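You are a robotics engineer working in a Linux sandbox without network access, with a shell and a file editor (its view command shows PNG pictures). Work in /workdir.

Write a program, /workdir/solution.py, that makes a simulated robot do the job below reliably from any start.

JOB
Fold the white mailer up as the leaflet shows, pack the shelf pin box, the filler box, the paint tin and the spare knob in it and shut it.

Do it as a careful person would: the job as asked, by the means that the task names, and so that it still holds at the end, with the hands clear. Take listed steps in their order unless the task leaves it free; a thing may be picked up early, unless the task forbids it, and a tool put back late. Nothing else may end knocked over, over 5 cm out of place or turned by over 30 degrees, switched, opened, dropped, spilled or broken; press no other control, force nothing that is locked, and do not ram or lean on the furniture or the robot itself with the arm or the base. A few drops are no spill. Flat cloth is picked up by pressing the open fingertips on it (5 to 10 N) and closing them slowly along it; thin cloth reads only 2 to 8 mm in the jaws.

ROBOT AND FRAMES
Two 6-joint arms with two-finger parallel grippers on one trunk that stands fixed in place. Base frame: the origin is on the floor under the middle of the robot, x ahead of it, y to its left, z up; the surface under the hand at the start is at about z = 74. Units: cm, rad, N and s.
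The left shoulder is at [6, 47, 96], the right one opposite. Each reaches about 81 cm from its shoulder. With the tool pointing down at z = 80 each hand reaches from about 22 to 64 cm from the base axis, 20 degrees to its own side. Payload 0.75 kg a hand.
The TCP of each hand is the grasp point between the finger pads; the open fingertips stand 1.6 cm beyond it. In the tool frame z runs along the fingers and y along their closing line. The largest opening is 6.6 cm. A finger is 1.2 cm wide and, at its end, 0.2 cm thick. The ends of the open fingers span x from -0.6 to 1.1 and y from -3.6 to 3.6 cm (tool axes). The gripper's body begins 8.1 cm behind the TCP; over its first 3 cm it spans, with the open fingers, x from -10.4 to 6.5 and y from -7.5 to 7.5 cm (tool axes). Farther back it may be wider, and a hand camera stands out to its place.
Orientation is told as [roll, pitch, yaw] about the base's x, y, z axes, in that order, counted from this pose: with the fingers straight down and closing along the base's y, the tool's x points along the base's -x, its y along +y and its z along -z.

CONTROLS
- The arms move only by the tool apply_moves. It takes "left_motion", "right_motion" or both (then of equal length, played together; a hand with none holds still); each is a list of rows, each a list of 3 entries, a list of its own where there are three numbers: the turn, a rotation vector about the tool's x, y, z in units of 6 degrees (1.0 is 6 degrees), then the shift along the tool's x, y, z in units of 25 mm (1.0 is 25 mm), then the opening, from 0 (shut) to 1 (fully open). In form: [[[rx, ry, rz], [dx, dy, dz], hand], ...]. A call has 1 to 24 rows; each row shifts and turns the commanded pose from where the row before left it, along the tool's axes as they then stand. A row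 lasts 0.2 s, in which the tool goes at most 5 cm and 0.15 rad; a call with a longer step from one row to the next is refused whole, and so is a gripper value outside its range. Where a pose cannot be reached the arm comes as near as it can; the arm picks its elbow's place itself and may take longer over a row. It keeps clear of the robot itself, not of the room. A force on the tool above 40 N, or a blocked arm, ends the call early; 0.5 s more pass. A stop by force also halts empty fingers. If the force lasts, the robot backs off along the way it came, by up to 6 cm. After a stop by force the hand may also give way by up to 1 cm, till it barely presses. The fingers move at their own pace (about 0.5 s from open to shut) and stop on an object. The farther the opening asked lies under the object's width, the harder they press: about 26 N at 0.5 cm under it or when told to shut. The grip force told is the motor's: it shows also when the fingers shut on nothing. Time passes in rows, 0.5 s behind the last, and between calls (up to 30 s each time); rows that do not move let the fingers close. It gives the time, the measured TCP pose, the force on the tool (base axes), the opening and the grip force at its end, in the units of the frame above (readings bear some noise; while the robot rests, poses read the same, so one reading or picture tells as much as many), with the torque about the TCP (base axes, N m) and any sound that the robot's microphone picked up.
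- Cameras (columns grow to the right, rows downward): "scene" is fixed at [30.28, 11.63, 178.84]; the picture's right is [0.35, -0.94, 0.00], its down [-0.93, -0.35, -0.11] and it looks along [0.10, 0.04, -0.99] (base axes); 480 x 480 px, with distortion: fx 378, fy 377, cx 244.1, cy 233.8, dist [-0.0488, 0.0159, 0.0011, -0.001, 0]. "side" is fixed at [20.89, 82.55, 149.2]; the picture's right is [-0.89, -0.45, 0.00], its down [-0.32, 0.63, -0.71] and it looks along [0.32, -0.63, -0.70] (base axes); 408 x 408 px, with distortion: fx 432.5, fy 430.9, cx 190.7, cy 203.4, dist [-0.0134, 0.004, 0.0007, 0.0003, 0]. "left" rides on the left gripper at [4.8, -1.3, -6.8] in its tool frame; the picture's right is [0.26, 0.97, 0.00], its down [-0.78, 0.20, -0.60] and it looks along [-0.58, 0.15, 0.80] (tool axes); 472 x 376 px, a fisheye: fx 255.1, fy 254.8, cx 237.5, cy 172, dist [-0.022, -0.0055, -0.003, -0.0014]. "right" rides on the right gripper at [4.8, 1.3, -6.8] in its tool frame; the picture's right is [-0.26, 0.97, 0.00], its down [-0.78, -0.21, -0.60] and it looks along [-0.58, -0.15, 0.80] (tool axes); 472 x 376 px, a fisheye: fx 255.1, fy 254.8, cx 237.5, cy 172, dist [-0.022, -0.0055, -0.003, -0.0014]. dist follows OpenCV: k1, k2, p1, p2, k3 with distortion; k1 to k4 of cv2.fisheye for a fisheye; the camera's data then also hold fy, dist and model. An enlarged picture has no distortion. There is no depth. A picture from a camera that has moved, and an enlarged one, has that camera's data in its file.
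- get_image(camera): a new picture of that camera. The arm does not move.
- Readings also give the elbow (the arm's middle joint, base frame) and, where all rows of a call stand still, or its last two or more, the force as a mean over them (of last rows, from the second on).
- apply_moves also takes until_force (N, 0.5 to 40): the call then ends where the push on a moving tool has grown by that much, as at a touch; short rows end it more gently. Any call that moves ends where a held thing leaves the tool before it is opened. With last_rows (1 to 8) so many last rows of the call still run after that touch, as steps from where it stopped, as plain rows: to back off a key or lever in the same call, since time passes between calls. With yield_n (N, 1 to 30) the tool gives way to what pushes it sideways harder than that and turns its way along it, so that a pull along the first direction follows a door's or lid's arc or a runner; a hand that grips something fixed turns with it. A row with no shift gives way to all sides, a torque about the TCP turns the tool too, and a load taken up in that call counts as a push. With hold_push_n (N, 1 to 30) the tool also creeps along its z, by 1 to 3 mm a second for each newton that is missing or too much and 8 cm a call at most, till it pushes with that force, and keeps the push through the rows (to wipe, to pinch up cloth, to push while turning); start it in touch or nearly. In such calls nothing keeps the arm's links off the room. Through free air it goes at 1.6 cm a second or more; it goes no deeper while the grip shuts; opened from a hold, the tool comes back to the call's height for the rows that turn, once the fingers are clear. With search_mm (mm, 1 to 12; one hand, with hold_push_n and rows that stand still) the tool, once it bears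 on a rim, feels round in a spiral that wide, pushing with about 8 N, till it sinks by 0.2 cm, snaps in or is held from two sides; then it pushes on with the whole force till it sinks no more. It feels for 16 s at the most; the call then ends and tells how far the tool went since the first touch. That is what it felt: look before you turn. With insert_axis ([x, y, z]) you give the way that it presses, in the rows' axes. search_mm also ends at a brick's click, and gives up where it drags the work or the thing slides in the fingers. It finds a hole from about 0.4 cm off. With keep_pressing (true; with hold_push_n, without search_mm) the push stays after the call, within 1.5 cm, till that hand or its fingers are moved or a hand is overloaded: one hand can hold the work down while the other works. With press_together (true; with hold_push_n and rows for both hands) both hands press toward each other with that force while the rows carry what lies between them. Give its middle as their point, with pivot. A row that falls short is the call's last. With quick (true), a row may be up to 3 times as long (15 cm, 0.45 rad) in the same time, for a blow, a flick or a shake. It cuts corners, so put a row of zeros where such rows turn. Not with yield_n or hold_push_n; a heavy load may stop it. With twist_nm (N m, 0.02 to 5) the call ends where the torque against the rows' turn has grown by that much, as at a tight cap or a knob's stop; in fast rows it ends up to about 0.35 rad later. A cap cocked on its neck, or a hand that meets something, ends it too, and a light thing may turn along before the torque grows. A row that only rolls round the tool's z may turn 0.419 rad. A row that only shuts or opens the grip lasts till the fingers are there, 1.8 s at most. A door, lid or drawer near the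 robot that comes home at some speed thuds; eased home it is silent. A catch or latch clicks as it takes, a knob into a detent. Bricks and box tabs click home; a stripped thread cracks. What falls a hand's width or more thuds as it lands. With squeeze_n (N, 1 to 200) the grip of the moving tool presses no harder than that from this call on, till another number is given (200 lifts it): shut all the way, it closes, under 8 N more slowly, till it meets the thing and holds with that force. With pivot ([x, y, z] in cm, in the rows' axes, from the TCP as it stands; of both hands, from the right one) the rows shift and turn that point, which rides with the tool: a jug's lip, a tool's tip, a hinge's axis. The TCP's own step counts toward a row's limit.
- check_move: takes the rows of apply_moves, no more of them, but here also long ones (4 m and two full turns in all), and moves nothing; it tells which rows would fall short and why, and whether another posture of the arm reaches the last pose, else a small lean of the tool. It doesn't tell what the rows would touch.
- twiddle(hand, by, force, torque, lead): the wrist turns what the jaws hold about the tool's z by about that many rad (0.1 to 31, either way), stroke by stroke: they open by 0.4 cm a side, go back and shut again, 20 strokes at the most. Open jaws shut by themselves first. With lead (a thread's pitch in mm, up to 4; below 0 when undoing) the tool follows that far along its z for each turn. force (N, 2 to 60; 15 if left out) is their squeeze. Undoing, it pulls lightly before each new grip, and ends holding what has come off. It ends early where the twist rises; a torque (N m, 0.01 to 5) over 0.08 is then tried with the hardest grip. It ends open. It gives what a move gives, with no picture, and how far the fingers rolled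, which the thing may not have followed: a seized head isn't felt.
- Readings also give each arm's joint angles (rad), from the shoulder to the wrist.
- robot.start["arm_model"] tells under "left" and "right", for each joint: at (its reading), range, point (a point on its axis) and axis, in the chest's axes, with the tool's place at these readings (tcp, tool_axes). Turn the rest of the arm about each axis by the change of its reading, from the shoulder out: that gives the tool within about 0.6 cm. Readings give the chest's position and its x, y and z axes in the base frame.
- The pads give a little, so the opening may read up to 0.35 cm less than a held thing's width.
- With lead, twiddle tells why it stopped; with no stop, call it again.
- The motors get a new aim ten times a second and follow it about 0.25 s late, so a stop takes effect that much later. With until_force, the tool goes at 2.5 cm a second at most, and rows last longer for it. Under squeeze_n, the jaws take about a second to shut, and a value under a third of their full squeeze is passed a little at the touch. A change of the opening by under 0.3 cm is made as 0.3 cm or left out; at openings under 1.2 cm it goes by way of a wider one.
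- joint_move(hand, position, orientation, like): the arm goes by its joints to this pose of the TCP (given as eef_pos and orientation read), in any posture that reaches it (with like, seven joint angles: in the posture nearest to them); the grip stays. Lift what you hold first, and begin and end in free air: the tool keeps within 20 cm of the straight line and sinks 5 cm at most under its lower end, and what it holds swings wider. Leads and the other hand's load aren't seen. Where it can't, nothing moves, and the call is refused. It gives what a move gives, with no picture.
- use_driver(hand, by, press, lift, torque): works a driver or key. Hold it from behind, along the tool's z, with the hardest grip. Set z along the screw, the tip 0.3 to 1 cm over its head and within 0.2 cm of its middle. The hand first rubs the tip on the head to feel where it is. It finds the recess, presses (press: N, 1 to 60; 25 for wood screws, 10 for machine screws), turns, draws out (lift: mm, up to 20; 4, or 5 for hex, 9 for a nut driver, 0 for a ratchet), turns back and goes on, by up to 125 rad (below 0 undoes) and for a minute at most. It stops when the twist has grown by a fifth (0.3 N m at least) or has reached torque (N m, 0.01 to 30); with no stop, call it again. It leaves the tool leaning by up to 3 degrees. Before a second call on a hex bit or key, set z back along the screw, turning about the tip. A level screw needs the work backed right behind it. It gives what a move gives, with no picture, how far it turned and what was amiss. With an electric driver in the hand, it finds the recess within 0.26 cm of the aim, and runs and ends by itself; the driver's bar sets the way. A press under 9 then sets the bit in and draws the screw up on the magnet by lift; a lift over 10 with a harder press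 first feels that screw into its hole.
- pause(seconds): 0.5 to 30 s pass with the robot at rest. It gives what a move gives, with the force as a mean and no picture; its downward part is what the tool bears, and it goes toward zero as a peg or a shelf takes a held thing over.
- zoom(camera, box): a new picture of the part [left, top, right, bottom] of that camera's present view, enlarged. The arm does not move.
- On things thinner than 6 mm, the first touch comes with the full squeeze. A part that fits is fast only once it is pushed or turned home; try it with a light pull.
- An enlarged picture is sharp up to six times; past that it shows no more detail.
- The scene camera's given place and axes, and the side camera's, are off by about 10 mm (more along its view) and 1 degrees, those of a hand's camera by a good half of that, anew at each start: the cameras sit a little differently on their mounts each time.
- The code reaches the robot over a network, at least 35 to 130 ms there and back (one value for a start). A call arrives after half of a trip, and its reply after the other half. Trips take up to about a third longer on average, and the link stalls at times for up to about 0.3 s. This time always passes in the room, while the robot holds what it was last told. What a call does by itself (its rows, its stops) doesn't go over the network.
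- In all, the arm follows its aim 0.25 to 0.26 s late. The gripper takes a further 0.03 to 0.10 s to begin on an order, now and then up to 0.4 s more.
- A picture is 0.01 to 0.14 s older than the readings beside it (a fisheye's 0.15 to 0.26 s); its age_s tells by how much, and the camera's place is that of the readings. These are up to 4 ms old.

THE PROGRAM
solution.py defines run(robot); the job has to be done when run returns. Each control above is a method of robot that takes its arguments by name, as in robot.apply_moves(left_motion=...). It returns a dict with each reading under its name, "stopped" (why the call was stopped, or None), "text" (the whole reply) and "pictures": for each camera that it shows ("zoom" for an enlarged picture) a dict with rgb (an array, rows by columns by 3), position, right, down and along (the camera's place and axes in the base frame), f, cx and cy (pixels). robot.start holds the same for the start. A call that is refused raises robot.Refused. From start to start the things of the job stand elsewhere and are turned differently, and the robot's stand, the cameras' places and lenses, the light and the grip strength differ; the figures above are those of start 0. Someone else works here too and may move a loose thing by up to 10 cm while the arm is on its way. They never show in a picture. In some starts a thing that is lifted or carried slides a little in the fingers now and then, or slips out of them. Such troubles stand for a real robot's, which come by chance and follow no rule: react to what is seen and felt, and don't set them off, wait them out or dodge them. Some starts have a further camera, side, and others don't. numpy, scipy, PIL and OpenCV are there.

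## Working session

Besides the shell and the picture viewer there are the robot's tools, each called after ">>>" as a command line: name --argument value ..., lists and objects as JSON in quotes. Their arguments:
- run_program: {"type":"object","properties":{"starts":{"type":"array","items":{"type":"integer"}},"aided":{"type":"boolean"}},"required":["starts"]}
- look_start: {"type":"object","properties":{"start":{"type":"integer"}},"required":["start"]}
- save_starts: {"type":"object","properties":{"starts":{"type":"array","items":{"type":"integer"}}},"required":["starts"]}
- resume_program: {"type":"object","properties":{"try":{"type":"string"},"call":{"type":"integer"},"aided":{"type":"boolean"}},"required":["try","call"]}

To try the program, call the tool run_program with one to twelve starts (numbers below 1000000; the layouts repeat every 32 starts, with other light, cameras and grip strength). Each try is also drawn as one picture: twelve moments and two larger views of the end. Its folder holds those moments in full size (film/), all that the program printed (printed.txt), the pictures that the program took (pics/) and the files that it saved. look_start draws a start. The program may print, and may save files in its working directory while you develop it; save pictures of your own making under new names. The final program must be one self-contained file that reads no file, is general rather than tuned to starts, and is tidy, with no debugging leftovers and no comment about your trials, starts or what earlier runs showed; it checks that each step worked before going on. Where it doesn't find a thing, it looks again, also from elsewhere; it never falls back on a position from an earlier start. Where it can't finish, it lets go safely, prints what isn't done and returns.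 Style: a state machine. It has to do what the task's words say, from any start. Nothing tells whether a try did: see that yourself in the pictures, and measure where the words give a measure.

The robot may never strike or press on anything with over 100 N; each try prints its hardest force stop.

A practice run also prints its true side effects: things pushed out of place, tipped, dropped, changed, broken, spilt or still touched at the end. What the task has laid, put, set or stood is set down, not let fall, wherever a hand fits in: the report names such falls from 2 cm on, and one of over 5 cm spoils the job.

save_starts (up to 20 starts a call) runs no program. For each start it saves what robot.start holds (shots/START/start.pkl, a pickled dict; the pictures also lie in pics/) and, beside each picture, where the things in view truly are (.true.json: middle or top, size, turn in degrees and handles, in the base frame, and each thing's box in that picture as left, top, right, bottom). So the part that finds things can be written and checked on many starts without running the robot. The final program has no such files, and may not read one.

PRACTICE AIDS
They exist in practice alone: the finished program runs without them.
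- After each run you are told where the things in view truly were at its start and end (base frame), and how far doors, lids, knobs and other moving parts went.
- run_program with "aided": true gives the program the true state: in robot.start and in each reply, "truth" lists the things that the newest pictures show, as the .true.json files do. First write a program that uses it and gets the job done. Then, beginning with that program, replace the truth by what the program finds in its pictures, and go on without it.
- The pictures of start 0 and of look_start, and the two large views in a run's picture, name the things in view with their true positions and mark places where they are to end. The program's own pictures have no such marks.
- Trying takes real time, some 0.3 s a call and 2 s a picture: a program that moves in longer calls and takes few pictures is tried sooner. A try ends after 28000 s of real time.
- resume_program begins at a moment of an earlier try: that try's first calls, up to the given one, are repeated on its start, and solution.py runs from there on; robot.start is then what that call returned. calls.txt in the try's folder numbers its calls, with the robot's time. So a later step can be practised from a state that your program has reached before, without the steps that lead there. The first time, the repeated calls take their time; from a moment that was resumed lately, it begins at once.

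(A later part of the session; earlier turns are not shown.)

```bash
cd /workdir && cat src/60_hands.py
```

```text
# ---------------------------------------------------------------- hands at work on the mailer

RIDGE_GAP = 4.2    # of the fingers that hold the mailer by a closed side
PARKED = {'left': np.array([0, -.3, 1.9, 0, 1.3, 0]), 'right': np.array([.2, -.3, 1.9, 0, 1.3, 0])}


def pinch_stroke(angles, name, grip, path, gap, back=4., **details):
    """Comes in along the fingers, pinches a panel and takes it through a list of folds."""
    shapes = [{**angles, **step} for step in path]
    poses = [placed(shape)[INDEX[name]] @ grip for shape in shapes]
    closed = name in EARS and angles['inner ' + name[-1]] > 78
    touch = (name, *side_names(name[-1]), 'back ear ' + name[-1]) if closed else (name, PANELS[name].parent)
    return Stroke([poses[0] @ shift(z=-back), poses[0]] + poses, [gap, gap] + [2 * HALF] * len(poses),
                  [angles, angles] + shapes, touch, name=name, **details)


def bearing(name, point, shape, R):
    """The pose, turned as R, in which the shut fingers just bear on a panel's underside near a point of the flat blank."""
    move, panel = placed(shape)[INDEX[name]], PANELS[name]
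    normal, shifts = -move[:3, 2], np.arange(0, 4, .07)
    near = np.stack(np.meshgrid(*[np.arange(-4, 4.1, .25)] * 2), -1).reshape(-1, 2) + point
    near = (apply(move, np.insert(near[within(panel.outline, near)], 2, 0, 1)) - apply(move, [(*point, 0)])) @ R
    blocked = finger_distance(near - shifts[:, None, None] * (normal @ R), 0).min(-1) < .05
    tip = apply(move, [(*point, 0)])[0] + normal * shifts[blocked].max(initial=0)
    return pose(R, tip)


def push_stroke(name, point, shapes, turns, release, touch=(), **details):
    """The shut fingers bear on a panel through the shapes, and go back with it as far as the shape numbered release."""
    poses = [bearing(name, p, shape, R) for p, shape, R in zip(np.broadcast_to(point, (len(shapes), 2)), shapes, turns)]
    order = [*range(len(poses)), *range(len(poses) - 2, release - 1, -1)]
    first, last = (shift(*placed(shapes[k])[INDEX[name], :3, 2] * -.9) @ poses[k] for k in (0, release))
    return Stroke([first @ shift(z=-4), first, *(poses[k] for k in order), last @ shift(z=-5)], 0,
                  [shapes[k] for k in (0, 0, *order, release)], (name, *touch), name=name, peak=2 + len(poses), **details)


def leaning(lean, azimuth, roll):
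    """A hand's turn, in degrees: its wrist leans toward the azimuth, and without a roll the depth camera is uppermost."""
    return spin(2, azimuth * DEG) @ spin(1, lean * DEG) @ spin(0, np.pi) @ spin(2, roll * DEG)


def turning(first, last, roll, sx, shares):
    """Turns on the way from one (lean, azimuth) to another, mirrored for the side with sx = -1."""
    return [leaning(lean, 90 - sx * (90 - azimuth), sx * roll)
            for lean, azimuth in first + np.subtract(last, first) * shares[:, None]]


def ear_tops(angles, n):
    """The frame between the top corners of a side's ears, and how far apart these are."""
    moves = placed(angles)
    front, back = (apply(moves[INDEX[wall + ' ear ' + n]], [(SIGN[n] * 11.05, y, HALF)])[0] for wall, y in (('front', -10.86), ('back', 10.86)))
    _, y, z = back - front
    return pose(spin(0, np.arctan2(z, y)), (front + back) / 2), np.hypot(y, z)


def slanted(sx, sy, degrees):
    return sx * np.sin(degrees * DEG), sy * np.cos(degrees * DEG)


def both_ways(grip):
    return grip, grip @ FLIP


def through(names, corners, step=6.):
    """Folds in small steps along a list of angle tuples."""
    corners = np.array(corners, float).reshape(-1, len(names))
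    rows = [corners[0]]
    for a, b in zip(corners, corners[1:]):
        rows += list(np.linspace(a, b, int(abs(b - a).max() / step) + 2)[1:])
    return [dict(zip(names, row)) for row in rows]


class Hands:
    """Looking, reaching, pinching and dragging."""

    def __init__(self, robot):
        self.robot = robot
        self.arms = {side: Arm(robot, side) for side in SHOULDER}
        self.left, self.right = self.arms['left'], self.arms['right']
        self.left.partner, self.right.partner = self.right, self.left
        self.box = Tracker(self.arms)
        self.room = None
        self.holding = False
        self.rng = np.random.default_rng(0)
        self.setbacks = 0          # troubles since a step last went through
        self.fumbles = collections.Counter()    # pinches for dragging that failed, by panel
        self.sure = False          # the mailer has just been found unmoved, after a close look that did not show it
        self.under_way = []        # the sets of folds that the present stroke may leave
        self.skew = np.zeros(3)    # what the scene camera's places are off by

    def obstacles(self, arm):
        known = [apply(self.box.frame, card(self.box.angles)), self.room.points] if self.room else []
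        return np.vstack([*known, arm.partner.outline()])

    def travel(self, arm, T, gap=None, wrist=None):
        """Takes the hand through free air to a pose in the base frame."""
        gap = arm.grip if gap is None else gap
        if arm.adrift or (abs(wrap(arm.links() - arm.aim) + arm.bias) > np.repeat([.04, .06], 3)).any():
            arm.resync()
        way = route(arm.side, arm.aim + arm.offset, arm.aim_for(T, wrist) + arm.offset, max(gap, arm.gap), self.obstacles(arm),
                    LOAD * arm.gripping, self.rng)
        if way is None:
            raise Trouble('no free way for the %s hand' % arm.side)
        for q in way:
            arm.cross(q - arm.offset, gap)
        miss = gap_between(forward(arm.side, arm.links()), forward(arm.side, arm.aim))
        if np.linalg.norm(miss[:3]) > 3 or np.linalg.norm(miss[3:]) > 6 * DEG:
            arm.resync()
            raise Trouble('the %s hand did not arrive' % arm.side)
        arm.learn_lag()

    def trace(self, arm, poses, gaps=None, **options):
        arm.trace(self.box.frame @ np.array(poses), gaps, **options)

    def look(self, arm, level=True):
        if not self.box.look(arm, level) and not self.sure:
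            raise Unseen('the mailer is not where it was expected')

    def vantages(self, arm, target, nearest, farthest):
        """Free poses from which the hand's camera looks down on a point, and the effort of going to each."""
        rng = self.rng
        turns = leaning(*rng.uniform([0, -180, -180], [65, 180, 180], (2000, 3)).T)
        sights = apply(arm.mount, SIGHT * rng.uniform(nearest, farthest, (len(turns), 1)))
        poses = pose(turns, target - np.einsum('nij,nj->ni', turns, sights))
        q = inverse(arm.side, poses)
        effort = np.linalg.norm((q - arm.aim) * [4, 4, 3, 1, 1.5, .7], axis=1)
        usable = np.flatnonzero((joint_room(q) > .05) & ((poses @ arm.mount)[:, 2, :3] @ SIGHT < -.55))
        usable = usable[np.argsort(effort[usable] + rng.uniform(0, 3, len(usable)))[:150]]
        usable = usable[free_distance(arm.side, q[usable], OPEN, self.obstacles(arm)) > 3 + 2 * arm.gripping][:50]
        return poses[usable], effort[usable]

    def viewpoints(self, arm):
        """Such poses for the mailer, the most telling first."""
        box, points = self.box, card(self.box.angles)
        weights = np.maximum([box.doubt.get(NAMES[i], 0) for i in CARD_OWNER], .5) ** 2
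        poses, effort = self.vantages(arm, apply(box.frame, [np.average(points, 0, weights) / 2 + points.mean(0) / 2])[0], 21, 30)
        clear = clear_of_fingers(arm.sample, arm.mount)
        left = np.array([Sight(arm.sample, clear, *box.prior(arm, inv(box.frame) @ T)).promise() for T in poses]).reshape(-1, 25)
        return poses[np.argsort(np.log(np.hypot(left[:, 9:], 1.2 * DEG)).sum(1) + .4 * np.log(left[:, 6:9]).sum(1) + .15 * effort)]

    def overview(self, arm, names=(), within=2.5):
        """Looks at the mailer from well chosen places until it is found and these creases' angles are known."""
        failed = []
        for _ in range(4):
            T = next((T for T in self.viewpoints(arm) if all(np.linalg.norm((T - F)[:3, 0]) > .6 for F in failed)), None)
            if T is not None:
                self.travel(arm, T, 0 if arm.gripping else OPEN, 1)
                if not self.box.look(arm):
                    failed.append(T)
                    self.box.disturb(2, 6)
                elif all(self.box.doubt[name] < within for name in names):
                    return
        if len(failed) == 4 or self.box.slide.any():
            raise Trouble('the mailer is not where it was expected')

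    def check(self, arm, doubt, cm=.7, degrees=3, hidden=()):
        """After a stroke: measures the mailer's place, and which of the possible folds it has."""
        box, folds = self.box, next(iter(self.under_way), {})
        box.disturb(cm, degrees)
        box.expect({name: angle for name, angle in box.angles.items() if angle > 5 and box.doubt[name] < 3}, 3)
        box.outcomes = self.under_way
        box.expect(folds, doubt)
        self.overview(arm, set(folds) - box.locked - set(hidden))
        self.under_way = []

    def undertake(self, *outcomes):
        """Notes the sets of folds that a stroke may leave: these, or the present ones."""
        self.under_way = [*outcomes, {name: self.box.angles[name] for name in outcomes[0]}]

    def park(self, arm):
        self.travel(arm, forward(arm.side, PARKED[arm.side]), OPEN, 1)

    def make_room(self, arm):
        if abs(arm.partner.aim - PARKED[arm.partner.side]).max() > .2:
            self.park(arm.partner)

    def survey(self, near, radius, yaws):
        """Finds the mailer and maps the table, first with the scene camera and then with the left hand's."""
        box, picture = self.box, self.robot.get_image(camera='scene')['pictures']['scene']
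        view = TopView(picture, shift(*self.skew) @ camera_pose(picture))
        spot, score = view.find(view.only(view.white), faces(box.angles), near, radius, yaws)
        if score < .3:
            raise Trouble('the mailer is not in sight')
        self.room = Room(view, spot, box.angles)
        box.disturb(3, 4, spot)
        self.park(self.right)
        self.overview(self.left)
        self.skew[:2] += box.spot[:2] - spot[:2]
        self.room = Room(TopView(picture, shift(*self.skew) @ camera_pose(picture)), box.spot, box.angles)

    # choosing where the mailer has to lie for a stroke

    def hold_margins(self, holds, frames):
        poses = frames[..., None, :, :] @ holds
        margins = reach_margin('right', poses[..., None, :, :], 1)
        return poses, np.minimum(margins, (poses[..., 0, 3] - self.room.front - 4) / 10)

    def margin(self, arm, stroke, frames):
        poses = frames[..., None, :, :] @ stroke.poses[stroke.keys]
        margin = reach_margin(arm.side, poses, stroke.wrist)
        if hasattr(stroke, 'rests'):
            margin = np.minimum(margin, (apply(frames, stroke.rests)[..., 0].min(-1) - self.room.front - 1) / 10)
        if stroke.holds is not None:
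            margin = np.minimum(margin, self.hold_margins(stroke.holds, frames)[1].max(-1))
        return margin

    def keeps_from(self, arm, stroke, frame, points):
        q = inverse(arm.side, frame @ stroke.poses[stroke.keys], stroke.wrist)
        local = apply(inv(forward(arm.side, q)), points)
        return min(body_distance(arm.side, local).min(), finger_distance(local, OPEN).min(),
                   arm_distance(arm.side, q, points).min())

    def best_hold(self, stroke, frame, spare):
        """The right hand's best pose for holding the mailer during a stroke of the left; None if there is none."""
        poses, margins = self.hold_margins(stroke.holds, frame)
        firm = ~CARRIED[INDEX['outer ' + 'LR'[int(stroke.holds[0, 0, 3] > 0)]], CARD_OWNER]
        swept = np.vstack([card(stroke.shapes[k])[firm] for k in stroke.keys[::2]])
        things = np.vstack([self.room.points, apply(frame, swept[swept[:, 2] > 1])])
        for i in np.argsort(-np.minimum(margins, .2 if stroke.holds[0, 2, 3] > 3 else .3), kind='stable'):
            near, outline = apply(inv(poses[i]), things), arm_outline('right', inverse('right', poses[i]), OPEN)
            if (margins[i] > spare / 20 and body_distance('right', near).min() > .5 + spare / 2
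                    and (stroke.holds[i, 2, 3] > 3 or finger_distance(near, OPEN).min() > .8 + spare / 2)
                    and self.keeps_from(self.left, stroke, frame, outline) > 2 + spare):
                return stroke.holds[i]
        return None

    def is_free(self, arm, stroke, frame, spare=0.):
        q = inverse(arm.side, frame @ stroke.poses[stroke.keys], stroke.wrist)
        return (self.keeps_from(arm, stroke, frame, self.room.points) > 1.5 + spare
                and all(arm_distance(arm.side, q[i], apply(frame, card(stroke.shapes[k]))) > 1 + spare
                        for i, k in enumerate(stroke.keys))
                and (stroke.holds is None or self.best_hold(stroke, frame, spare) is not None))

    def possible(self, strokes, frame, least, spare=0.):
        """The strokes that the left arm can make with the mailer in this frame, the best first."""
        arm = self.left
        margins = [self.margin(arm, stroke, frame) for stroke in strokes]
        order = np.argsort([self.rng.uniform(0, .15 * self.setbacks) - min(m, .4) - .15 * (stroke.wrist == arm.wrist)
                            for m, stroke in zip(margins, strokes)])
        return (strokes[i] for i in order if margins[i] > least and self.is_free(arm, strokes[i], frame, spare))

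    def fitting(self, strokes):
        strokes = [stroke for stroke in strokes if stroke.clearance('left') > .1]
        if not strokes:
            raise Trouble('the hand does not fit in')
        return strokes + [stroke.other_wrist() for stroke in strokes]

    def worth(self, strokes, worth, least=.1):
        """Lowers each spot's worth to how well the left arm could make one of the strokes there; under the least it is 0."""
        worth = worth.copy()
        if strokes[0].holds is not None:
            good = worth > least
            worth[good] = np.minimum(worth[good], self.hold_margins(strokes[0].holds, SPOT_FRAMES[good])[1].max(-1))
        good = worth > least
        frames, best = SPOT_FRAMES[good], np.full(good.sum(), -1.)
        for stroke in strokes:
            hopeful = np.flatnonzero(best < worth[good])
            for T in stroke.poses[[len(stroke.poses) * 2 // 3, 0]]:
                hopeful = hopeful[reach_margin('left', frames[hopeful, None] @ T, stroke.wrist) > np.maximum(best[hopeful], least)]
            best[hopeful] = np.maximum(best[hopeful], self.margin(self.left, stroke, frames[hopeful]))
        worth[good] = np.minimum(worth[good], best)
        return worth * (worth > least)

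    def suitable(self, strokes):
        """Each free spot's worth for one of the strokes; where few suit, tighter ones count too."""
        margins = self.room.margin(self.box.angles, SPOT_FRAMES)
        for room, least in ((0, .1), (0, .05), (-1.1, .05), (-2.1, .05), (-3.1, .03))[min(2 * self.setbacks, 4):]:
            worth = self.worth(strokes, .35 * (margins > room), least)
            if (worth > 0).sum() > 8:
                break
        return worth

    def choose(self, strokes, later=tuple, modest=False):
        """The best of the strokes; first the mailer is dragged round, if need be, to where the later ones also suit."""
        strokes = self.fitting(strokes)
        for least, spare in [(.08, 0), (.02, -.5), (.02, -.5), (0, -1), (-.03, -1)][modest or self.setbacks > 1:]:
            for stroke in self.possible(strokes, self.box.frame, least, spare):
                return stroke
            if least >= 0:
                worth = self.suitable(strokes)
                thens = [self.worth(self.fitting(group), worth) for group in later()]
                self.bring(strokes, worth, sum(np.where(then > 0, 50 * (.35 - then), 35) for then in thens))
        raise Trouble('no place is found for the mailer')

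    def handles(self, angles, least=-.05):
        """The best pinches by which the mailer can be dragged from where it lies; a wing or a tight fit is the last resort."""
        options = [('wing ' + n, (sx * 10, 17), slanted(sx, 1, slant), 0) for n, sx in SIGN.items() for slant in (80, 55)
                   if angles['back'] > 60 and angles['wing ' + n] < 10]
        if angles['front'] > RAISED:
            ways = [(3, -9.5, 45)] if angles['tuck'] > 40 else [(2.4, -8.8, 0), (3.5, -8.8, 35)]
            options += [('front', (sx * x, y), slanted(sx, -1, slant), max(angles['front'], 50)) for sx in (-1, 1) for x, y, slant in ways]
        for wall, sy in (('front', -1), ('back', 1)):
            for n, sx in SIGN.items():
                ear = wall + ' ear ' + n
                if angles['front'] < 60 and max(angles[ear], angles[wall]) > RAISED:
                    options += [(ear, (sx * 11.3, sy * 8.5), slanted(sx, sy, slant), max(angles[ear], 52 * (angles[wall] < 30)))
                                for slant in (90, 60, 40)]
        options += [('front ear ' + n, (sx * x, -8.9), slanted(-sx, -1, slant), 90)
                    for n, sx in SIGN.items() if angles['inner ' + n] > 78 for x, slant in ((12, 15), (12.35, 28), (13.1, 40))]
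        strokes = [pinch_stroke(angles, name, grip, [{name: angle}], 5.8 if angle > angles[name] + 10 else 4)
                   for name, tip, toward, angle in options for grip in both_ways(on_panel(name, tip, toward))]
        for stroke in strokes:
            stroke.ease = stroke.clearance('left')
        strokes = [way for stroke in strokes if stroke.ease > .8 - .5 * (angles['tuck'] > 40) for way in (stroke, stroke.other_wrist())]
        strokes = list(self.possible(strokes, self.box.frame, least))
        return ([stroke for stroke in strokes if 'wing' not in stroke.name and stroke.ease > .8] or strokes)[:5]

    def bring(self, strokes, worth, penalty=0):
        """Drags the mailer to a spot of high worth and low penalty for the strokes, or as near to one as a single grip allows."""
        arm, start = self.left, spot_cell(self.box.spot)
        stands = self.room.margin(self.box.angles, SPOT_FRAMES)
        price = 1 + 2 * np.clip(1.5 - stands, 0, 9) ** 2
        penalty = penalty + np.where(worth > 0, 60 * (.35 - worth), np.inf) + 2 * price
        tightest = min(stands[start] - 1, stands[np.isfinite(penalty)].min(initial=0) - .5)
        plans = []
        for handle in self.handles(self.box.angles):
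            usable = (self.margin(arm, handle, SPOT_FRAMES) > .03) & (stands > tightest)
            held = inverse(arm.side, SPOT_FRAMES @ handle.poses[1], handle.wrist)
            plans.append((handle, *spread_from(start, np.where(usable, price, np.inf), held)))
        if not plans:
            raise Trouble('the mailer offers no grip')
        totals = np.array([total + penalty + 40 * self.fumbles[handle.name] for handle, total, _ in plans])
        for spare, k in itertools.product((.7, 0, -.4), np.argsort(totals, axis=None)[:300]):
            i, *cell = np.unravel_index(k, totals.shape)
            if np.isfinite(totals.flat[k]) and any(self.possible(strokes, SPOT_FRAMES[tuple(cell)], min(.1, worth[tuple(cell)] - .01), spare)):
                return self.drag(plans[i][0], plans[i][2], tuple(cell), start)
        goals = SPOTS[np.isfinite(penalty)]
        if not len(goals):
            raise Trouble('no place is found for the mailer')
        far = abs(wrap(SPOTS[0, 0, :, 2, None] - goals[:, 2])).min(1)
        price = price + self.rng.uniform(0, 20 * self.setbacks, price.shape)
        price[start] = np.inf
        totals = np.array([total + 200 * far + 2 * price for _, total, _ in plans])
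        if np.isinf(totals.min()):
            raise Trouble('the mailer cannot be brought into reach')
        i, *cell = np.unravel_index(totals.argmin(), totals.shape)
        self.drag(plans[i][0], plans[i][2], tuple(cell), start)

    def drag(self, handle, back, cell, start):
        arm, spots = self.left, []
        while cell != start:
            spots.insert(0, SPOTS[cell])
            i, j, k = np.subtract(cell, back[cell])
            cell = (i, j, k % SPOTS.shape[2])
        self.fumbles[handle.name] += 1
        self.pinch(arm, handle)
        self.fumbles[handle.name] = 0
        spots = np.array([self.box.spot] + (spots or [SPOTS[start]]))
        spots[:, 2] = np.unwrap(spots[:, 2])
        for _ in range(2):
            spots[1:-1] = (spots[:-2] + 2 * spots[1:-1] + spots[2:]) / 4
        held = inv(self.box.frame) @ arm.aimed_pose()
        way = shift(z=self.box.x[3] + .1) @ on_table(spots) @ held
        if {'outer L', 'outer R'} <= self.box.locked:    # its contents would creep about if it slid flat on the table
            way = [way[0], shift(z=.8) @ way[0], *shift(z=1.5) @ way, *(shift(z=z) @ way[-1] for z in (1, .5, 0))]
        try:
            arm.trace(way[1:], speed=2.2)
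        finally:
            now = arm.pose() @ inv(held)
            self.box.disturb(1, 3, [now[0, 3], now[1, 3], np.arctan2(now[1, 0], now[0, 0])])
        self.let_go(arm, handle.gaps[0])
        self.box.expect({handle.name: max(self.box.angles[handle.name], sprung_back(handle.shapes[-1][handle.name]))}, 4)
        self.look(arm)

    # holding and pinching

    def hold(self, stroke):
        """The right hand's open fingers press the mailer down by a flap, or with their sides by two ears or a closed side."""
        arm, holds = self.right, (self.best_hold(stroke, self.box.frame, spare) for spare in (.7, 0, -.7))
        T = next((T for T in holds if T is not None), None)
        if T is None:
            raise Trouble('the right hand finds no hold')
        n, high = 'LR'[int(T[0, 3] > 0)], T[2, 3] > 3
        self.lift_hold()
        views = self.box.frame @ ([pose(leaning(lean, 90 - 90 * SIGN[n] + aside, 0), (SIGN[n] * x, -1, 10))
                                   for x in (14, 17) for lean in (45, 54) for aside in (0, -20, 20)] if high else [shift(z=3.5) @ T])
        ease = np.minimum(reach_margin('right', views[:, None], 1), free_distance('right', inverse('right', views), OPEN, self.obstacles(arm)) / 20)
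        self.travel(arm, views[np.minimum(ease, .1).argmax()], OPEN, 1)
        self.box.look(arm)
        if high:
            closed = 'outer ' + n in self.box.locked
            if not closed:
                T = ear_tops(self.box.angles, n)[0] @ pose(T[:3, :3]) @ shift(*-FLANK)
            arm.jaws(RIDGE_GAP if closed else OPEN, rows=1)
            self.travel(arm, self.box.frame @ shift(z=2.2) @ T, wrist=1)
        self.holding = True
        self.trace(arm, [shift(z=1) @ T])
        self.trace(arm, [T], push=19 if high else 15, speed=.35)
        arm.level()
        if high:
            self.box.disturb(.4, 2)
            self.box.expect({name: self.box.angles[name] for name in ('front', 'back', 'outer ' + n, 'front ear ' + n, 'back ear ' + n)}, 7)
        self.note('held', arm=arm)

    def draw_walls(self, n, goal):
        """The right hand's fingers, lying on side n's ears, close and sink so that the walls come to these angles."""
        arm, box = self.right, self.box
        steps = through(list(goal), [[box.angles[wall] for wall in goal], list(goal.values())], 2.5)
        frames, widths = map(np.array, zip(*[ear_tops({**box.angles, **step}, n) for step in steps]))
        self.trace(arm, frames @ inv(frames[0]) @ inv(box.frame) @ arm.aimed_pose(), arm.grip + widths - widths[0])
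        arm.level()
        box.disturb(.3, 1.5)
        box.expect(goal, 6)

    def lift_hold(self):
        arm = self.right
        if self.holding:
            arm.push, self.holding = 0., False
            arm.line(shift(z=2.2 if self.box.locked else 5) @ arm.aimed_pose())
            self.box.disturb(.5, 2)
            self.box.expect({wall: min(self.box.angles[wall], 83) for wall in ('front', 'back')}, 6)

    def release(self):
        if self.holding:
            self.lift_hold()
            self.park(self.right)

    def reach(self, arm, stroke):
        """Goes to where a stroke begins and takes a close look there."""
        if self.holding and (stroke.holds is None or self.keeps_from(arm, stroke, self.box.frame, self.right.outline()) < 1.5):
            self.release()
        if not self.holding:
            self.make_room(arm)
        self.travel(arm, self.box.frame @ stroke.poses[0], stroke.gaps[0], stroke.wrist)
        if stroke.holds is not None and not self.holding:
            self.hold(stroke)
        self.box.disturb(.3, 1)
        self.look(arm)
        if stroke.rest:
            self.undertake(stroke.rest)

    def pinch(self, arm, stroke):
        self.reach(arm, stroke)
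        self.trace(arm, stroke.poses[:2], speed=1.3)
        arm.jaws(0, 26, 6)
        self.box.disturb(.5, 3)
        if not .08 < arm.gap < 1.3:
            raise Trouble('the card is not between the fingers')
        arm.gripping = True

    def let_go(self, arm, gap, back=4.):
        arm.relax()
        arm.jaws(gap)
        arm.line(arm.aimed_pose() @ shift(z=-back))

    def back_off(self, arm):
        """Lets go of whatever the hand has or holds down, and draws it up."""
        pressing = self.holding and arm is self.right
        arm.relax()
        arm.aim = arm.links()
        steps = [lambda: arm.jaws(min(OPEN, arm.gap + 2.5)), arm.resync, lambda: arm.line(shift(z=2) @ arm.aimed_pose() @ shift(z=-5))]
        for step in [self.lift_hold] if pressing else steps:
            try:
                step()
            except (Trouble, self.robot.Refused) as trouble:
                print('While backing off:', trouble)
```

```bash
cd /workdir && cat src/70_fold.py; cat src/80_job.py
```

```text
# ---------------------------------------------------------------- folding

class Folder(Hands):

    def pry_strokes(self, angles, ears):
        """One fingertip presses behind a crease while the other lifts the ear's edge off the table."""
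        strokes, leans = [], (0, 0, 10, 20, 30, 40)
        for name in ears:
            panel = PANELS[name]
            heel = np.array([7.44 * panel.out[0], 7.8 * np.sign(panel.crease[1]), 2 * HALF + .07])
            flat = about(heel, -2.8 * DEG * panel.axis) @ aimed(heel + panel.out * OPEN / 2, -EZ, panel.out)
            shapes = [{**angles, name: lean} for lean in leans]
            for T in both_ways(flat):
                poses = [shift(z=3 * (k == 0)) @ about(heel, panel.axis * lean * DEG) @ T for k, lean in enumerate(leans)]
                strokes.append(Stroke(poses, OPEN, shapes, (name, panel.parent), name=name, rests=[heel, heel + 7 * panel.out]))
        return strokes

    def best_pry(self, ears):
        """How to lift one of these ears or, while the mailer offers no grip, any ear that will give one."""
        angles = self.box.angles
        if self.handles(angles):
            return self.choose(self.pry_strokes(angles, [ear for ear in ears if angles[ear] > 3] or ears))
        strokes = self.fitting(self.pry_strokes(angles, [ear for ear in EARS if max(angles[ear], angles[PANELS[ear].parent]) < RAISED]))
        strokes = sorted(self.possible(strokes, self.box.frame, 0), key=lambda stroke: (angles[stroke.name] < 3, stroke.name not in ears))
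        for least, stroke in itertools.product((.12, 0, -.5), strokes):
            if self.handles({**angles, stroke.name: RAISED + 2}, least):
                return stroke
        raise Trouble('no ear is within reach')

    def land(self, arm, T, out):
        """Sets the fingertips down with a firm push, again until they stand where they should."""
        for _ in range(3):
            self.trace(arm, [shift(z=1.2) @ T], push=0)
            self.trace(arm, [T], push=7, speed=.3)
            arm.follow([arm.aim], push=np.clip(arm.push + .6 * (20 - arm.force[2]), 0, 12))
            servo = wrap(arm.links() - arm.aim)
            self.look(arm)
            miss = gap_between(T, self.box.hand(arm))
            print('    miss out %.2f along %.2f z %.2f tilt %.1f F %s push %.0f' % (miss[:3] @ out, miss[:3] @ np.cross(out, EZ), miss[2], miss[3:] @ np.cross(out, EZ) / DEG, arm.force.round(), arm.push))
            if -.35 < miss[:3] @ out < .85 and np.linalg.norm(miss[:2]) < 1.1 and miss[2] < .17:
                return
            arm.bias += .3 * servo

    def pry(self, stroke):
        arm, panel, box = self.left, PANELS[stroke.name], self.box
        before = box.angles[stroke.name]
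        self.reach(arm, stroke)
        self.land(arm, stroke.poses[1], panel.out)
        arm.leaning = True
        arm.jaws(2.6, 12, 5)
        T = arm.aimed_pose()
        heel = apply(T, [[0, -arm.gap / 2 * np.sign(stroke.poses[1, :3, 1] @ panel.out), 0]])[0]
        axis = box.frame[:3, :3] @ panel.axis
        arm.trace([shift(z=.15 * np.sin(a)) @ about(heel, axis * a) @ T for a in np.r_[2, np.linspace(6, 38, 7)] * DEG])
        arm.wait(2)
        self.note('lifted', snap=False)
        arm.relax()
        T = arm.aimed_pose()
        arm.trace([shift(z=z) @ T for z in (.5, 1, 1.5)] + [shift(z=3) @ T @ shift(z=-2)], [2.6, 2.6, OPEN, OPEN])
        box.disturb(1, 4)
        box.expect({stroke.name: max(before + 6, 12)}, 9)
        self.look(arm)

    def bend_strokes(self, angles, name, grips, names, there, back, rest, gap, **details):
        """Pinches a panel, takes creases through the angles there and eases them back to where they will rest."""
        there, back = through(names, there), through(names, there[-1:] + back)
        return [pinch_stroke(angles, name, way, there + back, gap, peak=2 + len(there), rest=dict(zip(names, rest)), **details)
                for grip in grips for way in both_ways(grip)]

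    def bend(self, stroke, push=8):
        arm = self.left
        self.pinch(arm, stroke)
        self.note('pinched', snap=False)
        self.trace(arm, stroke.poses[2:stroke.peak], 0, push=push)
        arm.wait(6)
        self.note('peak')
        self.trace(arm, stroke.poses[stroke.peak:], 0, push=push / 2)
        self.let_go(arm, stroke.gaps[0])
        self.check(arm, 12, 1, 6)

    def wall_strokes(self, angles, wall, n, top=151):
        """Stands a wall up by its raised ear: first half way, then well past upright, with the ear flattened."""
        ear, sx, sy = wall + ' ear ' + n, SIGN[n], PANELS[wall].out[1]
        now, raised = angles[wall], angles[ear]
        if now < 30:
            grips = [on_panel(ear, (sx * 11.3, sy * 8.5), slanted(sx, sy, slant)) for slant in (60, 70)]
            return self.bend_strokes(angles, ear, grips, [wall, ear], [(now, 52), (now + 10, 54), (70, 54)], [(38, 40)], (41, 31), 5.8)
        steep = wall == 'front' and angles['back'] < 30
        ways = [(10.2, 9.3, 0), (10.2, 9.3, 15), (10.8, 9.4, 30)] if steep else [(11.2, 9.4, 40), (11.8, 9.1, 40), (11.4, 9.3, 50)]
        there = [(max(now, 48), min(raised, 14)), (max(now, 65) + 5, 5), (max(now + 10, 92), 2), (126, 0), (top, -16)]
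        grips = [on_panel(ear, (sx * x, sy * y), slanted(sx, sy, slant)) for x, y, slant in ways]
        return self.bend_strokes(angles, ear, grips, [wall, ear], there, [(126, 0), (88, 3)], (sprung_back(top - 4), 3), 5)

    def holds(self, angles, n):
        """How the right hand can hold the mailer at the end opposite to side n: by the closed side, the ears or the flap."""
        sx, far = -SIGN[n], 'outer ' + OPPOSITE[n]
        if far in self.box.locked:
            turns = [leaning(lean, 90 - 90 * sx + aside, 0) for aside in (0, -20 * sx) for lean in (70, 58)]
            return np.array([pose(R, (sx * 8.49, -2, 6.1) - R @ FLANK) for R in turns])
        if max(angles[far], angles['outer ' + n]) > 10:
            turns = [leaning(lean, 90 - 90 * sx, 0) for lean in (66, 72)]
            return np.array([pose(R, (sx * 8.49, 0, 6.1) - R @ FLANK) for R in turns])
        return np.array([pose(leaning(lean, 90 - 90 * sx + aside, 0), (sx * x, 0, 2 * HALF + .5 * np.sin(lean * DEG)))
                         for x in (12.5, 18.5) for lean in (20, 33, 45) for aside in (0, -25, 25)])

    def ear_strokes(self, angles, wall, n):
        """Pushes an ear round, well past square."""
        ear, sx, sy = wall + ' ear ' + n, SIGN[n], PANELS[wall].out[1]
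        now = angles[wall]
        path = through([ear, wall], [(angles[ear], now), (angles[ear] + 25, now + 4), (110, now + 2), (153, now - 2)], 9)
        shapes, turned = [{**angles, **step} for step in path], np.array([step[ear] for step in path])
        ways = ([((20, -90), (32, 10), 180), ((30, -50), (32, 10), -45), ((40, -50), (32, 10), 135)] if wall == 'front' else
                [((48, azimuth), (35, -65), roll) for azimuth in (-30, -15) for roll in (-45, 45)])
        return [push_stroke(ear, (sx * 12.2, sy * 7.3), shapes, turning(first, last, roll, sx, turned / 153),
                            max((turned < 80).sum() - 1, 0), rest={ear: 88, wall: now - 4}, holds=self.holds(angles, n))
                for first, last, roll in ways]

    def sweep(self, stroke):
        arm = self.left
        self.reach(arm, stroke)
        self.trace(arm, stroke.poses[:stroke.peak], 0, speed=1.5)
        arm.wait(5)
        self.note('peak')
        self.trace(arm, stroke.poses[stroke.peak:], 0)
        self.check(arm, 15, 1, 5)

    def tilt_strokes(self, angles, n):
        """Tips the mailer by its front wall onto a side's flap, which the table then creases."""
        sx, outer, strokes = SIGN[n], PANELS['outer ' + n], []
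        path = through(['front'], [(angles['front'],), (91,)], 8)
        tilts = np.r_[np.zeros(len(path)), np.linspace(7, 50, 7), np.linspace(43, 0, 7)] * DEG
        for slant in (0, -20):
            for grip in both_ways(on_panel('front', (sx * 3, -8.8), slanted(sx, -1, slant))):
                stroke = pinch_stroke(angles, 'front', grip, path + path[-1:] * 14, 4, peak=len(path) + 9,
                                      rest={'outer ' + n: 23, 'front': 84})
                stroke.poses[2:] = np.array([about(outer.crease, -outer.axis * tilt) for tilt in tilts]) @ stroke.poses[2:]
                strokes.append(stroke)
        return strokes

    def side_turns(self, n, turned):
        """For both ways round of the hand: where along the side it works, and its turns as the side's creases add up."""
        return [(y, [spin(0, np.interp(now, (110, 160), (0, aslant)) * DEG)
                     @ leaning(np.interp(now, (105, 175), (38, 0)), 90 - 90 * SIGN[n], roll * SIGN[n]) for now in turned])
                for roll, y, aslant in ((-90, -1.9, 0), (90, -3.2, 15))]

    def side_stroke(self, n, poses, gaps, shapes, peak):
        return Stroke(poses, gaps, shapes, side_names(n) + ['front ear ' + n, 'back ear ' + n], name='inner ' + n,
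                      holds=self.holds(shapes[0], n), peak=peak)

    def roll_strokes(self, angles, n):
        """The inner finger wipes the wall's top over the ears and takes the inner wall down; the outer one backs it."""
        sx, names = SIGN[n], side_names(n)
        angles = {**angles, 'front': 90, 'back': 89}
        outer = angles[names[0]]
        rise = through(names + ['at'], [(outer, 0, 0, 19.5), (max(outer, 55), 4, 4, 18.6), (90, 8, 8, 17.8)], 5)
        path = rise + through(names + ['at'], [(90, 8, 8, 17.8), (90, 88, 14, 18), (90, 90, 55, 18.6), (90, 90, 74, 18.9)], 5)[1:]
        shapes, turned, strokes = [{**angles, **step} for step in path], [sum(step[name] for name in names) for step in path], []
        for y, turns in self.side_turns(n, turned):
            poses, gaps = [], []
            for shape, R, now in zip(shapes, turns, turned):
                T = bearing(names[2], (sx * shape['at'], y), shape, R)
                gaps.append(np.clip(np.interp(now, (140, 168, 195, 225), (7.6, 11.7, 11.3, 9.05)) - sx * T[0, 3], 0, OPEN))
                poses.append(T @ shift(y=gaps[-1] / 2 * np.sign(sx * R[0, 1])))
            strokes.append(self.side_stroke(n, [shift(3.5 * sx, 0, 2) @ poses[0], shift(x=1.5 * sx) @ poses[0], *poses],
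                                            [0, 0] + gaps, [angles] * 2 + shapes, 2 + len(rise)))
        return strokes

    def reroll_strokes(self, angles, n):
        """A side that has sprung open again is stood up by the outer finger before the inner one takes it down."""
        sx, names = SIGN[n], side_names(n)
        path = through(names + ['turned', 'x', 'z', 'gap'],
                       [(50, 48, 30, 105, 20, 3.8, OPEN), (50, 48, 50, 105, 11.8, 3.6, 6.4), (90, 48, 40, 112, 9.1, 4.6, 5.4),
                        (90, 62, 40, 130, 9.1, 4.6, 4.9), (90, 80, 40, 153, 9.1, 4.1, 4.2), (90, 90, 50, 168, 9.1, 3.4, 3.4),
                        (90, 90, 74, 175, 9.05, 2.7, 2.5)], 5)
        strokes, shapes, gaps = [], [{**angles, 'front': 90, 'back': 89, **step} for step in path], [step['gap'] for step in path]
        for y, turns in self.side_turns(n, [step['turned'] for step in path]):
            poses = [pose(R, (sx * step['x'], y, step['z'])) @ shift(y=-step['gap'] / 2 * np.sign(sx * R[0, 1])) for step, R in zip(path, turns)]
            strokes.append(self.side_stroke(n, poses, gaps, shapes, 2))
        return strokes

    def square_walls(self, stroke, n):
        """The holding hand draws the walls upright by side n's ears; it sits down anew where these have slipped away."""
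        box, slack = self.box, None
        for _ in range(8):
            self.look(self.left)
            if box.angles['front'] > 86 and 85.5 < box.angles['back'] < 89.5:
                return
            now = ear_tops(box.angles, n)[1] - self.right.grip
            if slack is not None and now > slack + .6:
                self.hold(stroke)
                slack = None
            else:
                slack = now if slack is None else slack
                self.draw_walls(n, {wall: min(goal, box.angles[wall] + 9) for wall, goal in (('front', 89.5), ('back', 87.5))})
        raise Trouble('the walls do not stand upright')

    def roll(self, stroke):
        arm, box, n = self.left, self.box, stroke.name[-1]
        self.release()
        self.travel(arm, box.frame @ shift(stroke.poses[-1, 0, 3] * .7, -1, 13) @ stroke.poses[-1], OPEN, stroke.wrist)
        self.look(arm)
        self.hold(stroke)
        if box.locked:
            self.look(arm, level=False)
        else:
            self.square_walls(stroke, OPPOSITE[n])
        self.travel(arm, box.frame @ stroke.poses[0], stroke.gaps[0], stroke.wrist)
        arm.clicks = self.right.clicks = 0
        self.undertake({'outer ' + n: 50, 'front': 84, 'back': 80})
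        self.trace(arm, stroke.poses[:stroke.peak], stroke.gaps[:stroke.peak], speed=.7)
        self.note('risen')
        self.under_way = [closed_side(n)] + [dict(zip(side_names(n), (51, 49, inner)), front=84, back=80) for inner in (3, 60)]
        self.trace(arm, stroke.poses[stroke.peak:], stroke.gaps[stroke.peak:], speed=.7)
        self.note('roll 90/90')
        self.click(stroke)

    def clicked(self):
        return self.left.clicks + self.right.clicks > 1

    def click(self, stroke):
        """Squeezes the inner wall's foot against the outer wall, so that its tabs slide over the slots, and pushes them in.

        Where they will not go, the holding hand eases the front and back walls out, and then in.
        """
        arm, box, n = self.left, self.box, stroke.name[-1]
        sx, y, held = SIGN[n], stroke.poses[-1, 1, 3], self.right.grip
        R = spin(1, -3 * sx * DEG) @ stroke.poses[-1, :3, :3]
        for height, squeeze, ease in ((1, 7, 0), (.7, 7, 0), (1, 11, .5), (.7, 11, .2), (1, 11, -.4), (.4, 7, 0)):
            if ease and not box.locked:
                self.right.jaws(min(OPEN, held + ease))
            self.trace(arm, [pose(R, (sx * 7.5, y, height))], 3.4, push=0, speed=.4)
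            self.trace(arm, [pose(R, (sx * 8.5, y, height + .1))], .9, speed=.15, squeeze_n=40)
            arm.jaws(0, 40, 6)
            self.note('squeezed')
            arm.jaws(0, squeeze, 4)
            self.trace(arm, [pose(R, (sx * 8.5, y, height - .4))], push=12, speed=.1)
            self.note('pushed', snap=False)
            if self.clicked():
                box.lock(closed_side(n))
                self.under_way = []
                break
        self.let_go(arm, 3, 7)
        self.release()
        self.check(arm, 10, hidden=['top ' + n, 'front ear ' + n, 'back ear ' + n])


# ---------------------------------------------------------------- the job

class GiveUp(Exception):
    """A part of the job has been tried often enough."""


class Job(Closer):
    """The state machine. A state makes one stroke at a time, and names the next state once its part is seen to be done."""

    PARTS = {'prepare': 'getting ready', 'find': 'finding the mailer', 'stand_walls': 'standing the front and back walls up',
             'turn_ears': 'turning the ears in', 'close_sides': 'closing the sides', 'pack_things': 'packing the things',
             'fold_wings': "folding the lid's wings", 'fold_tuck': 'folding the tuck flap', 'shut_lid': 'shutting the lid',
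             'press_sides': 'pressing the sides home'}

    def __init__(self, robot):
        super().__init__(robot)
        self.state, self.upset = 'prepare', None
        self.tries = collections.Counter()
        self.folded = set()

    def attempt(self, what, most):
        self.tries[what] += 1
        if self.tries[what] > most:
            raise GiveUp('too many tries (%s)' % what)

    def unfolded(self, names, least, most_tries):
        """The first of these creases that has not yet been seen at the least angle; late tries are judged more mildly."""
        for name in names:
            late = self.tries[name] >= most_tries - 1
            if self.box.angles[name] > least - 6 * late and (late or self.box.doubt[name] < 7.5):
                self.folded.add(name)
            if name not in self.folded:
                self.attempt(name, most_tries)
                return name
        return None

    def sprung(self, names, least):
        """Those of the creases that are now under the least angle, and so have to be folded again."""
        sprung = {name for name in names if self.box.angles[name] < least}
        self.folded -= sprung
        return sprung

    def sides(self):
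        """The mailer's sides, that toward the left arm first."""
        return 'RL' if np.sin(self.box.spot[2]) > 0 else 'LR'

    # the states

    def prepare(self):
        for arm in self.arms.values():
            arm.calibrate()
        return 'find'

    def find(self):
        self.survey(np.array([46, 28]), 32 + 10 * self.setbacks, np.arange(-180, 180, 5) * DEG)
        return 'stand_walls'

    def stand_walls(self):
        angles, wall = self.box.angles, self.unfolded(['front', 'back'], 73, 13)
        if wall is None:
            return 'turn_ears'
        ears = [wall + ' ear ' + n for n in SIGN]
        ear = max(ears, key=angles.get)
        strokes = self.wall_strokes(angles, wall, ear[-1])
        if angles[wall] > 30:
            self.bend(self.choose(strokes))
        elif angles[ear] > RAISED and (self.handles(angles) or any(self.possible(self.fitting(strokes), self.box.frame, .08))):
            self.bend(self.choose(strokes, lambda: [self.wall_strokes({**angles, wall: 38, ear: 31}, wall, ear[-1])]))
        else:
            self.pry(self.best_pry(ears))
        return 'stand_walls'

    def turn_ears(self):
        angles = self.box.angles
        ear = self.unfolded([wall + ' ear ' + n for n in self.sides() for wall in ('back', 'front')], 73, 5)
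        if ear is None:
            return 'close_sides'
        n = ear[-1]

        def later():
            groups = [self.ear_strokes({**angles, ear: 88}, 'front', n)] if ear.startswith('back') else []
            if 'front ear ' + OPPOSITE[n] in self.folded:
                groups += [self.tilt_strokes({**angles, **dict.fromkeys(EARS, 88)}, side) for side in SIGN]
            return groups
        self.sweep(self.choose(self.ear_strokes(angles, PANELS[ear].parent, n), later))
        return 'turn_ears'

    def close_sides(self):
        angles = self.box.angles
        n = next((n for n in self.sides() if 'outer ' + n not in self.box.locked), None)
        if n is None:
            return 'pack_things'
        outer, top, inner = (angles[name] for name in side_names(n))
        if outer > 80 and top + inner > 150:
            self.box.lock(closed_side(n))
            return 'close_sides'
        if self.sprung(EARS, 62):
            return 'turn_ears'
        self.sprung(['outer ' + n], 15)
        flat = self.unfolded(['outer ' + n, 'outer ' + OPPOSITE[n]], 15, 5)
        if flat:
            self.bend(self.choose(self.tilt_strokes(angles, flat[-1]), lambda: [self.tilt_strokes(angles, OPPOSITE[flat[-1]])]), 0)
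        else:
            self.attempt('side ' + n, 5)
            self.roll(self.choose((self.reroll_strokes if top > 25 else self.roll_strokes)(angles, n)))
        return 'close_sides'

    def pack_things(self):
        item = next((item for item in self.items if not item.packed), None)
        if item is None:
            return 'fold_wings'
        self.attempt(item.name, 16)
        self.pack(item)
        return 'pack_things'

    def fold_wings(self):
        angles, wing = self.box.angles, self.unfolded(['wing ' + n for n in self.sides()], 88, 5)
        if wing is None:
            return 'fold_tuck'
        if angles[wing] < 15:
            self.bend(self.choose(self.crease_strokes(angles, wing[-1]), lambda: [self.wing_strokes({**angles, wing: 33}, wing[-1])]), 0)
            return 'fold_wings'
        ready = {**angles, wing: 95}
        last = 'wing ' + OPPOSITE[wing[-1]] in self.folded
        self.sweep(self.choose(self.wing_strokes(angles, wing[-1], 161 if angles[wing] < 70 else 170),
                               lambda: [self.tuck_strokes(ready), self.shut_strokes({**ready, 'tuck': 60})] if last else []))
        return 'fold_wings'

    def fold_tuck(self):
        angles = self.box.angles
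        if not self.unfolded(['tuck'], 42, 5):
            return 'shut_lid'
        shuts = self.shut_strokes({**angles, 'tuck': 60})
        self.choose(shuts, lambda: [self.tuck_strokes(angles)])    # a folded tuck leaves little room to drag the mailer by
        self.bend(self.choose(self.tuck_strokes(angles), lambda: [shuts], modest=True), 5)
        return 'fold_tuck'

    def shut_lid(self):
        if self.box.angles['lid'] < 30 and self.sprung(['wing L', 'wing R'], 76):
            return 'fold_wings'
        self.attempt('lid', 6)
        return 'press_sides' if self.shut(self.choose(self.shut_strokes(self.box.angles), modest=True)) else 'shut_lid'

    def press_sides(self):
        """A side whose tabs have clicked in may still stand a little proud of the lid."""
        n = next((n for n in self.sides() if 'top ' + n not in self.folded), None)
        if n is None:
            self.check(self.left, 6)
            return None if self.box.angles['lid'] > 83 else 'shut_lid'
        strokes = self.fitting(self.ridge_strokes(self.box.angles, n))
        stroke = next(self.possible(strokes, self.box.frame, .02), None)
        if stroke:
            self.press(stroke)
        self.folded.add('top ' + n)
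        return 'press_sides'

    # trouble

    def let_all_go(self):
        if self.carried:
            self.put_back()
        for arm in self.arms.values():
            if arm.reading[2, 3] < TABLE + 16 or arm.gripping:
                self.back_off(arm)

    def recover(self):
        """Frees the hands and finds the mailer and its folds anew, if need be with the scene camera."""
        box, was = self.box, self.box.spot.copy()
        self.let_all_go()
        if self.room is None or self.setbacks > 2:
            for arm in self.arms.values():
                self.park(arm)
        if self.room is not None:
            self.make_room(self.left)
            try:
                self.check(self.left, 18, 3, 10)
            except Trouble:
                self.park(self.left)
                self.survey(box.spot, 22, box.spot[2] + np.arange(-60, 61, 5) * DEG * min(self.setbacks, 3))
        self.sure = isinstance(self.upset, Unseen) and np.linalg.norm((box.spot - was) * [1, 1, 15]) < 1.2
        self.upset = None

    def step(self):
        try:
            if self.upset:
                self.recover()
            self.state = getattr(self, self.state)()
            self.setbacks, self.sure = 0, False
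        except GiveUp:
            raise
        except Exception as trouble:
            print('Trouble while %s: %s' % (self.PARTS[self.state], trouble))
            self.upset, self.setbacks = trouble, self.setbacks + 1
            self.attempt(self.PARTS[self.state], 9)

    def run(self):
        try:
            while self.state:
                self.step()
            print('The mailer is folded, packed and shut.')
        except GiveUp as why:
            parts = list(self.PARTS)
            print('Giving up after %s. Not done: %s.' % (why, '; '.join(self.PARTS[part] for part in parts[parts.index(self.state):])))
        for last_step in [self.let_all_go] * bool(self.state) + [lambda: self.make_room(self.right), lambda: self.make_room(self.left)]:
            try:
                last_step()
            except Exception as trouble:
                print('While drawing the hands back:', trouble)


def run(robot):
    Job(robot).run()
```

```bash
cd /workdir && cat runs/101_start164/printed.txt | cut -c1-200 | head -30; ls runs/101_start164 runs/101_start164/pics | head -120 | tr '\n' ' '; wc -l runs/101_start164/calls.txt; ps aux | grep -c fake
```

```text
Trouble while turning the ears in: no place is found for the mailer
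Trouble while turning the ears in: no place is found for the mailer
Trouble while turning the ears in: no place is found for the mailer
Trouble while closing the sides: no place is found for the mailer
Trouble while closing the sides: no place is found for the mailer
Trouble while closing the sides: no place is found for the mailer
Trouble while closing the sides: no place is found for the mailer
Trouble while closing the sides: no place is found for the mailer
While backing off: a pose is out of reach
Giving up after too many tries (side R). Not done: closing the sides; packing the things; folding the lid's wings; folding the tuck flap; shutting the lid; pressing the sides home.
runs/101_start164: calls.txt film film.png pics printed.txt solution.py  runs/101_start164/pics: 000_left.json 000_left.png 000_right.json 000_right.png 000_scene.json 000_scene.png 000_side.json 000_side.png 004_left.json 004_left.png 009_right.json 009_right.png 010_scene.json 010_scene.png 016_left.json 016_left.png 020_left.json 020_left.png 026_left.json 026_left.png 034_left.json 034_left.png 037_left.json 037_left.png 043_left.json 043_left.png 051_left.json 051_left.png 056_left.json 056_left.png 062_left.json 062_left.png 070_left.json 070_left.png 074_left.json 074_left.png 079_left.json 079_left.png 087_left.json 087_left.png 093_left.json 093_left.png 102_left.json 102_left.png 108_left.json 108_left.png 121_left.json 121_left.png 126_left.json 126_left.png 139_left.json 139_left.png 144_left.json 144_left.png 152_left.json 152_left.png 156_left.json 156_left.png 168_left.json 168_left.png 171_left.json 171_left.png 185_left.json 185_left.png 191_left.json 191_left.png 199_left.json 199_left.png 204_right.json 204_right.png 208_left.json 208_left.png 215_left.json 215_left.png 220_left.json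 220_left.png 226_left.json 226_left.png 232_left.json 232_left.png 241_left.json 241_left.png 245_left.json 245_left.png 252_left.json 252_left.png 256_left.json 256_left.png 263_left.json 263_left.png 266_left.json 266_left.png 274_left.json 274_left.png 280_left.json 280_left.png 284_left.json 284_left.png 291_left.json 291_left.png 298_right.json 298_right.png 303_left.json 303_left.png 309_left.json 309_left.png 315_left.json 315_left.png 322_left.json 322_left.png 326_left.json 684 runs/101_start164/calls.txt
6
```

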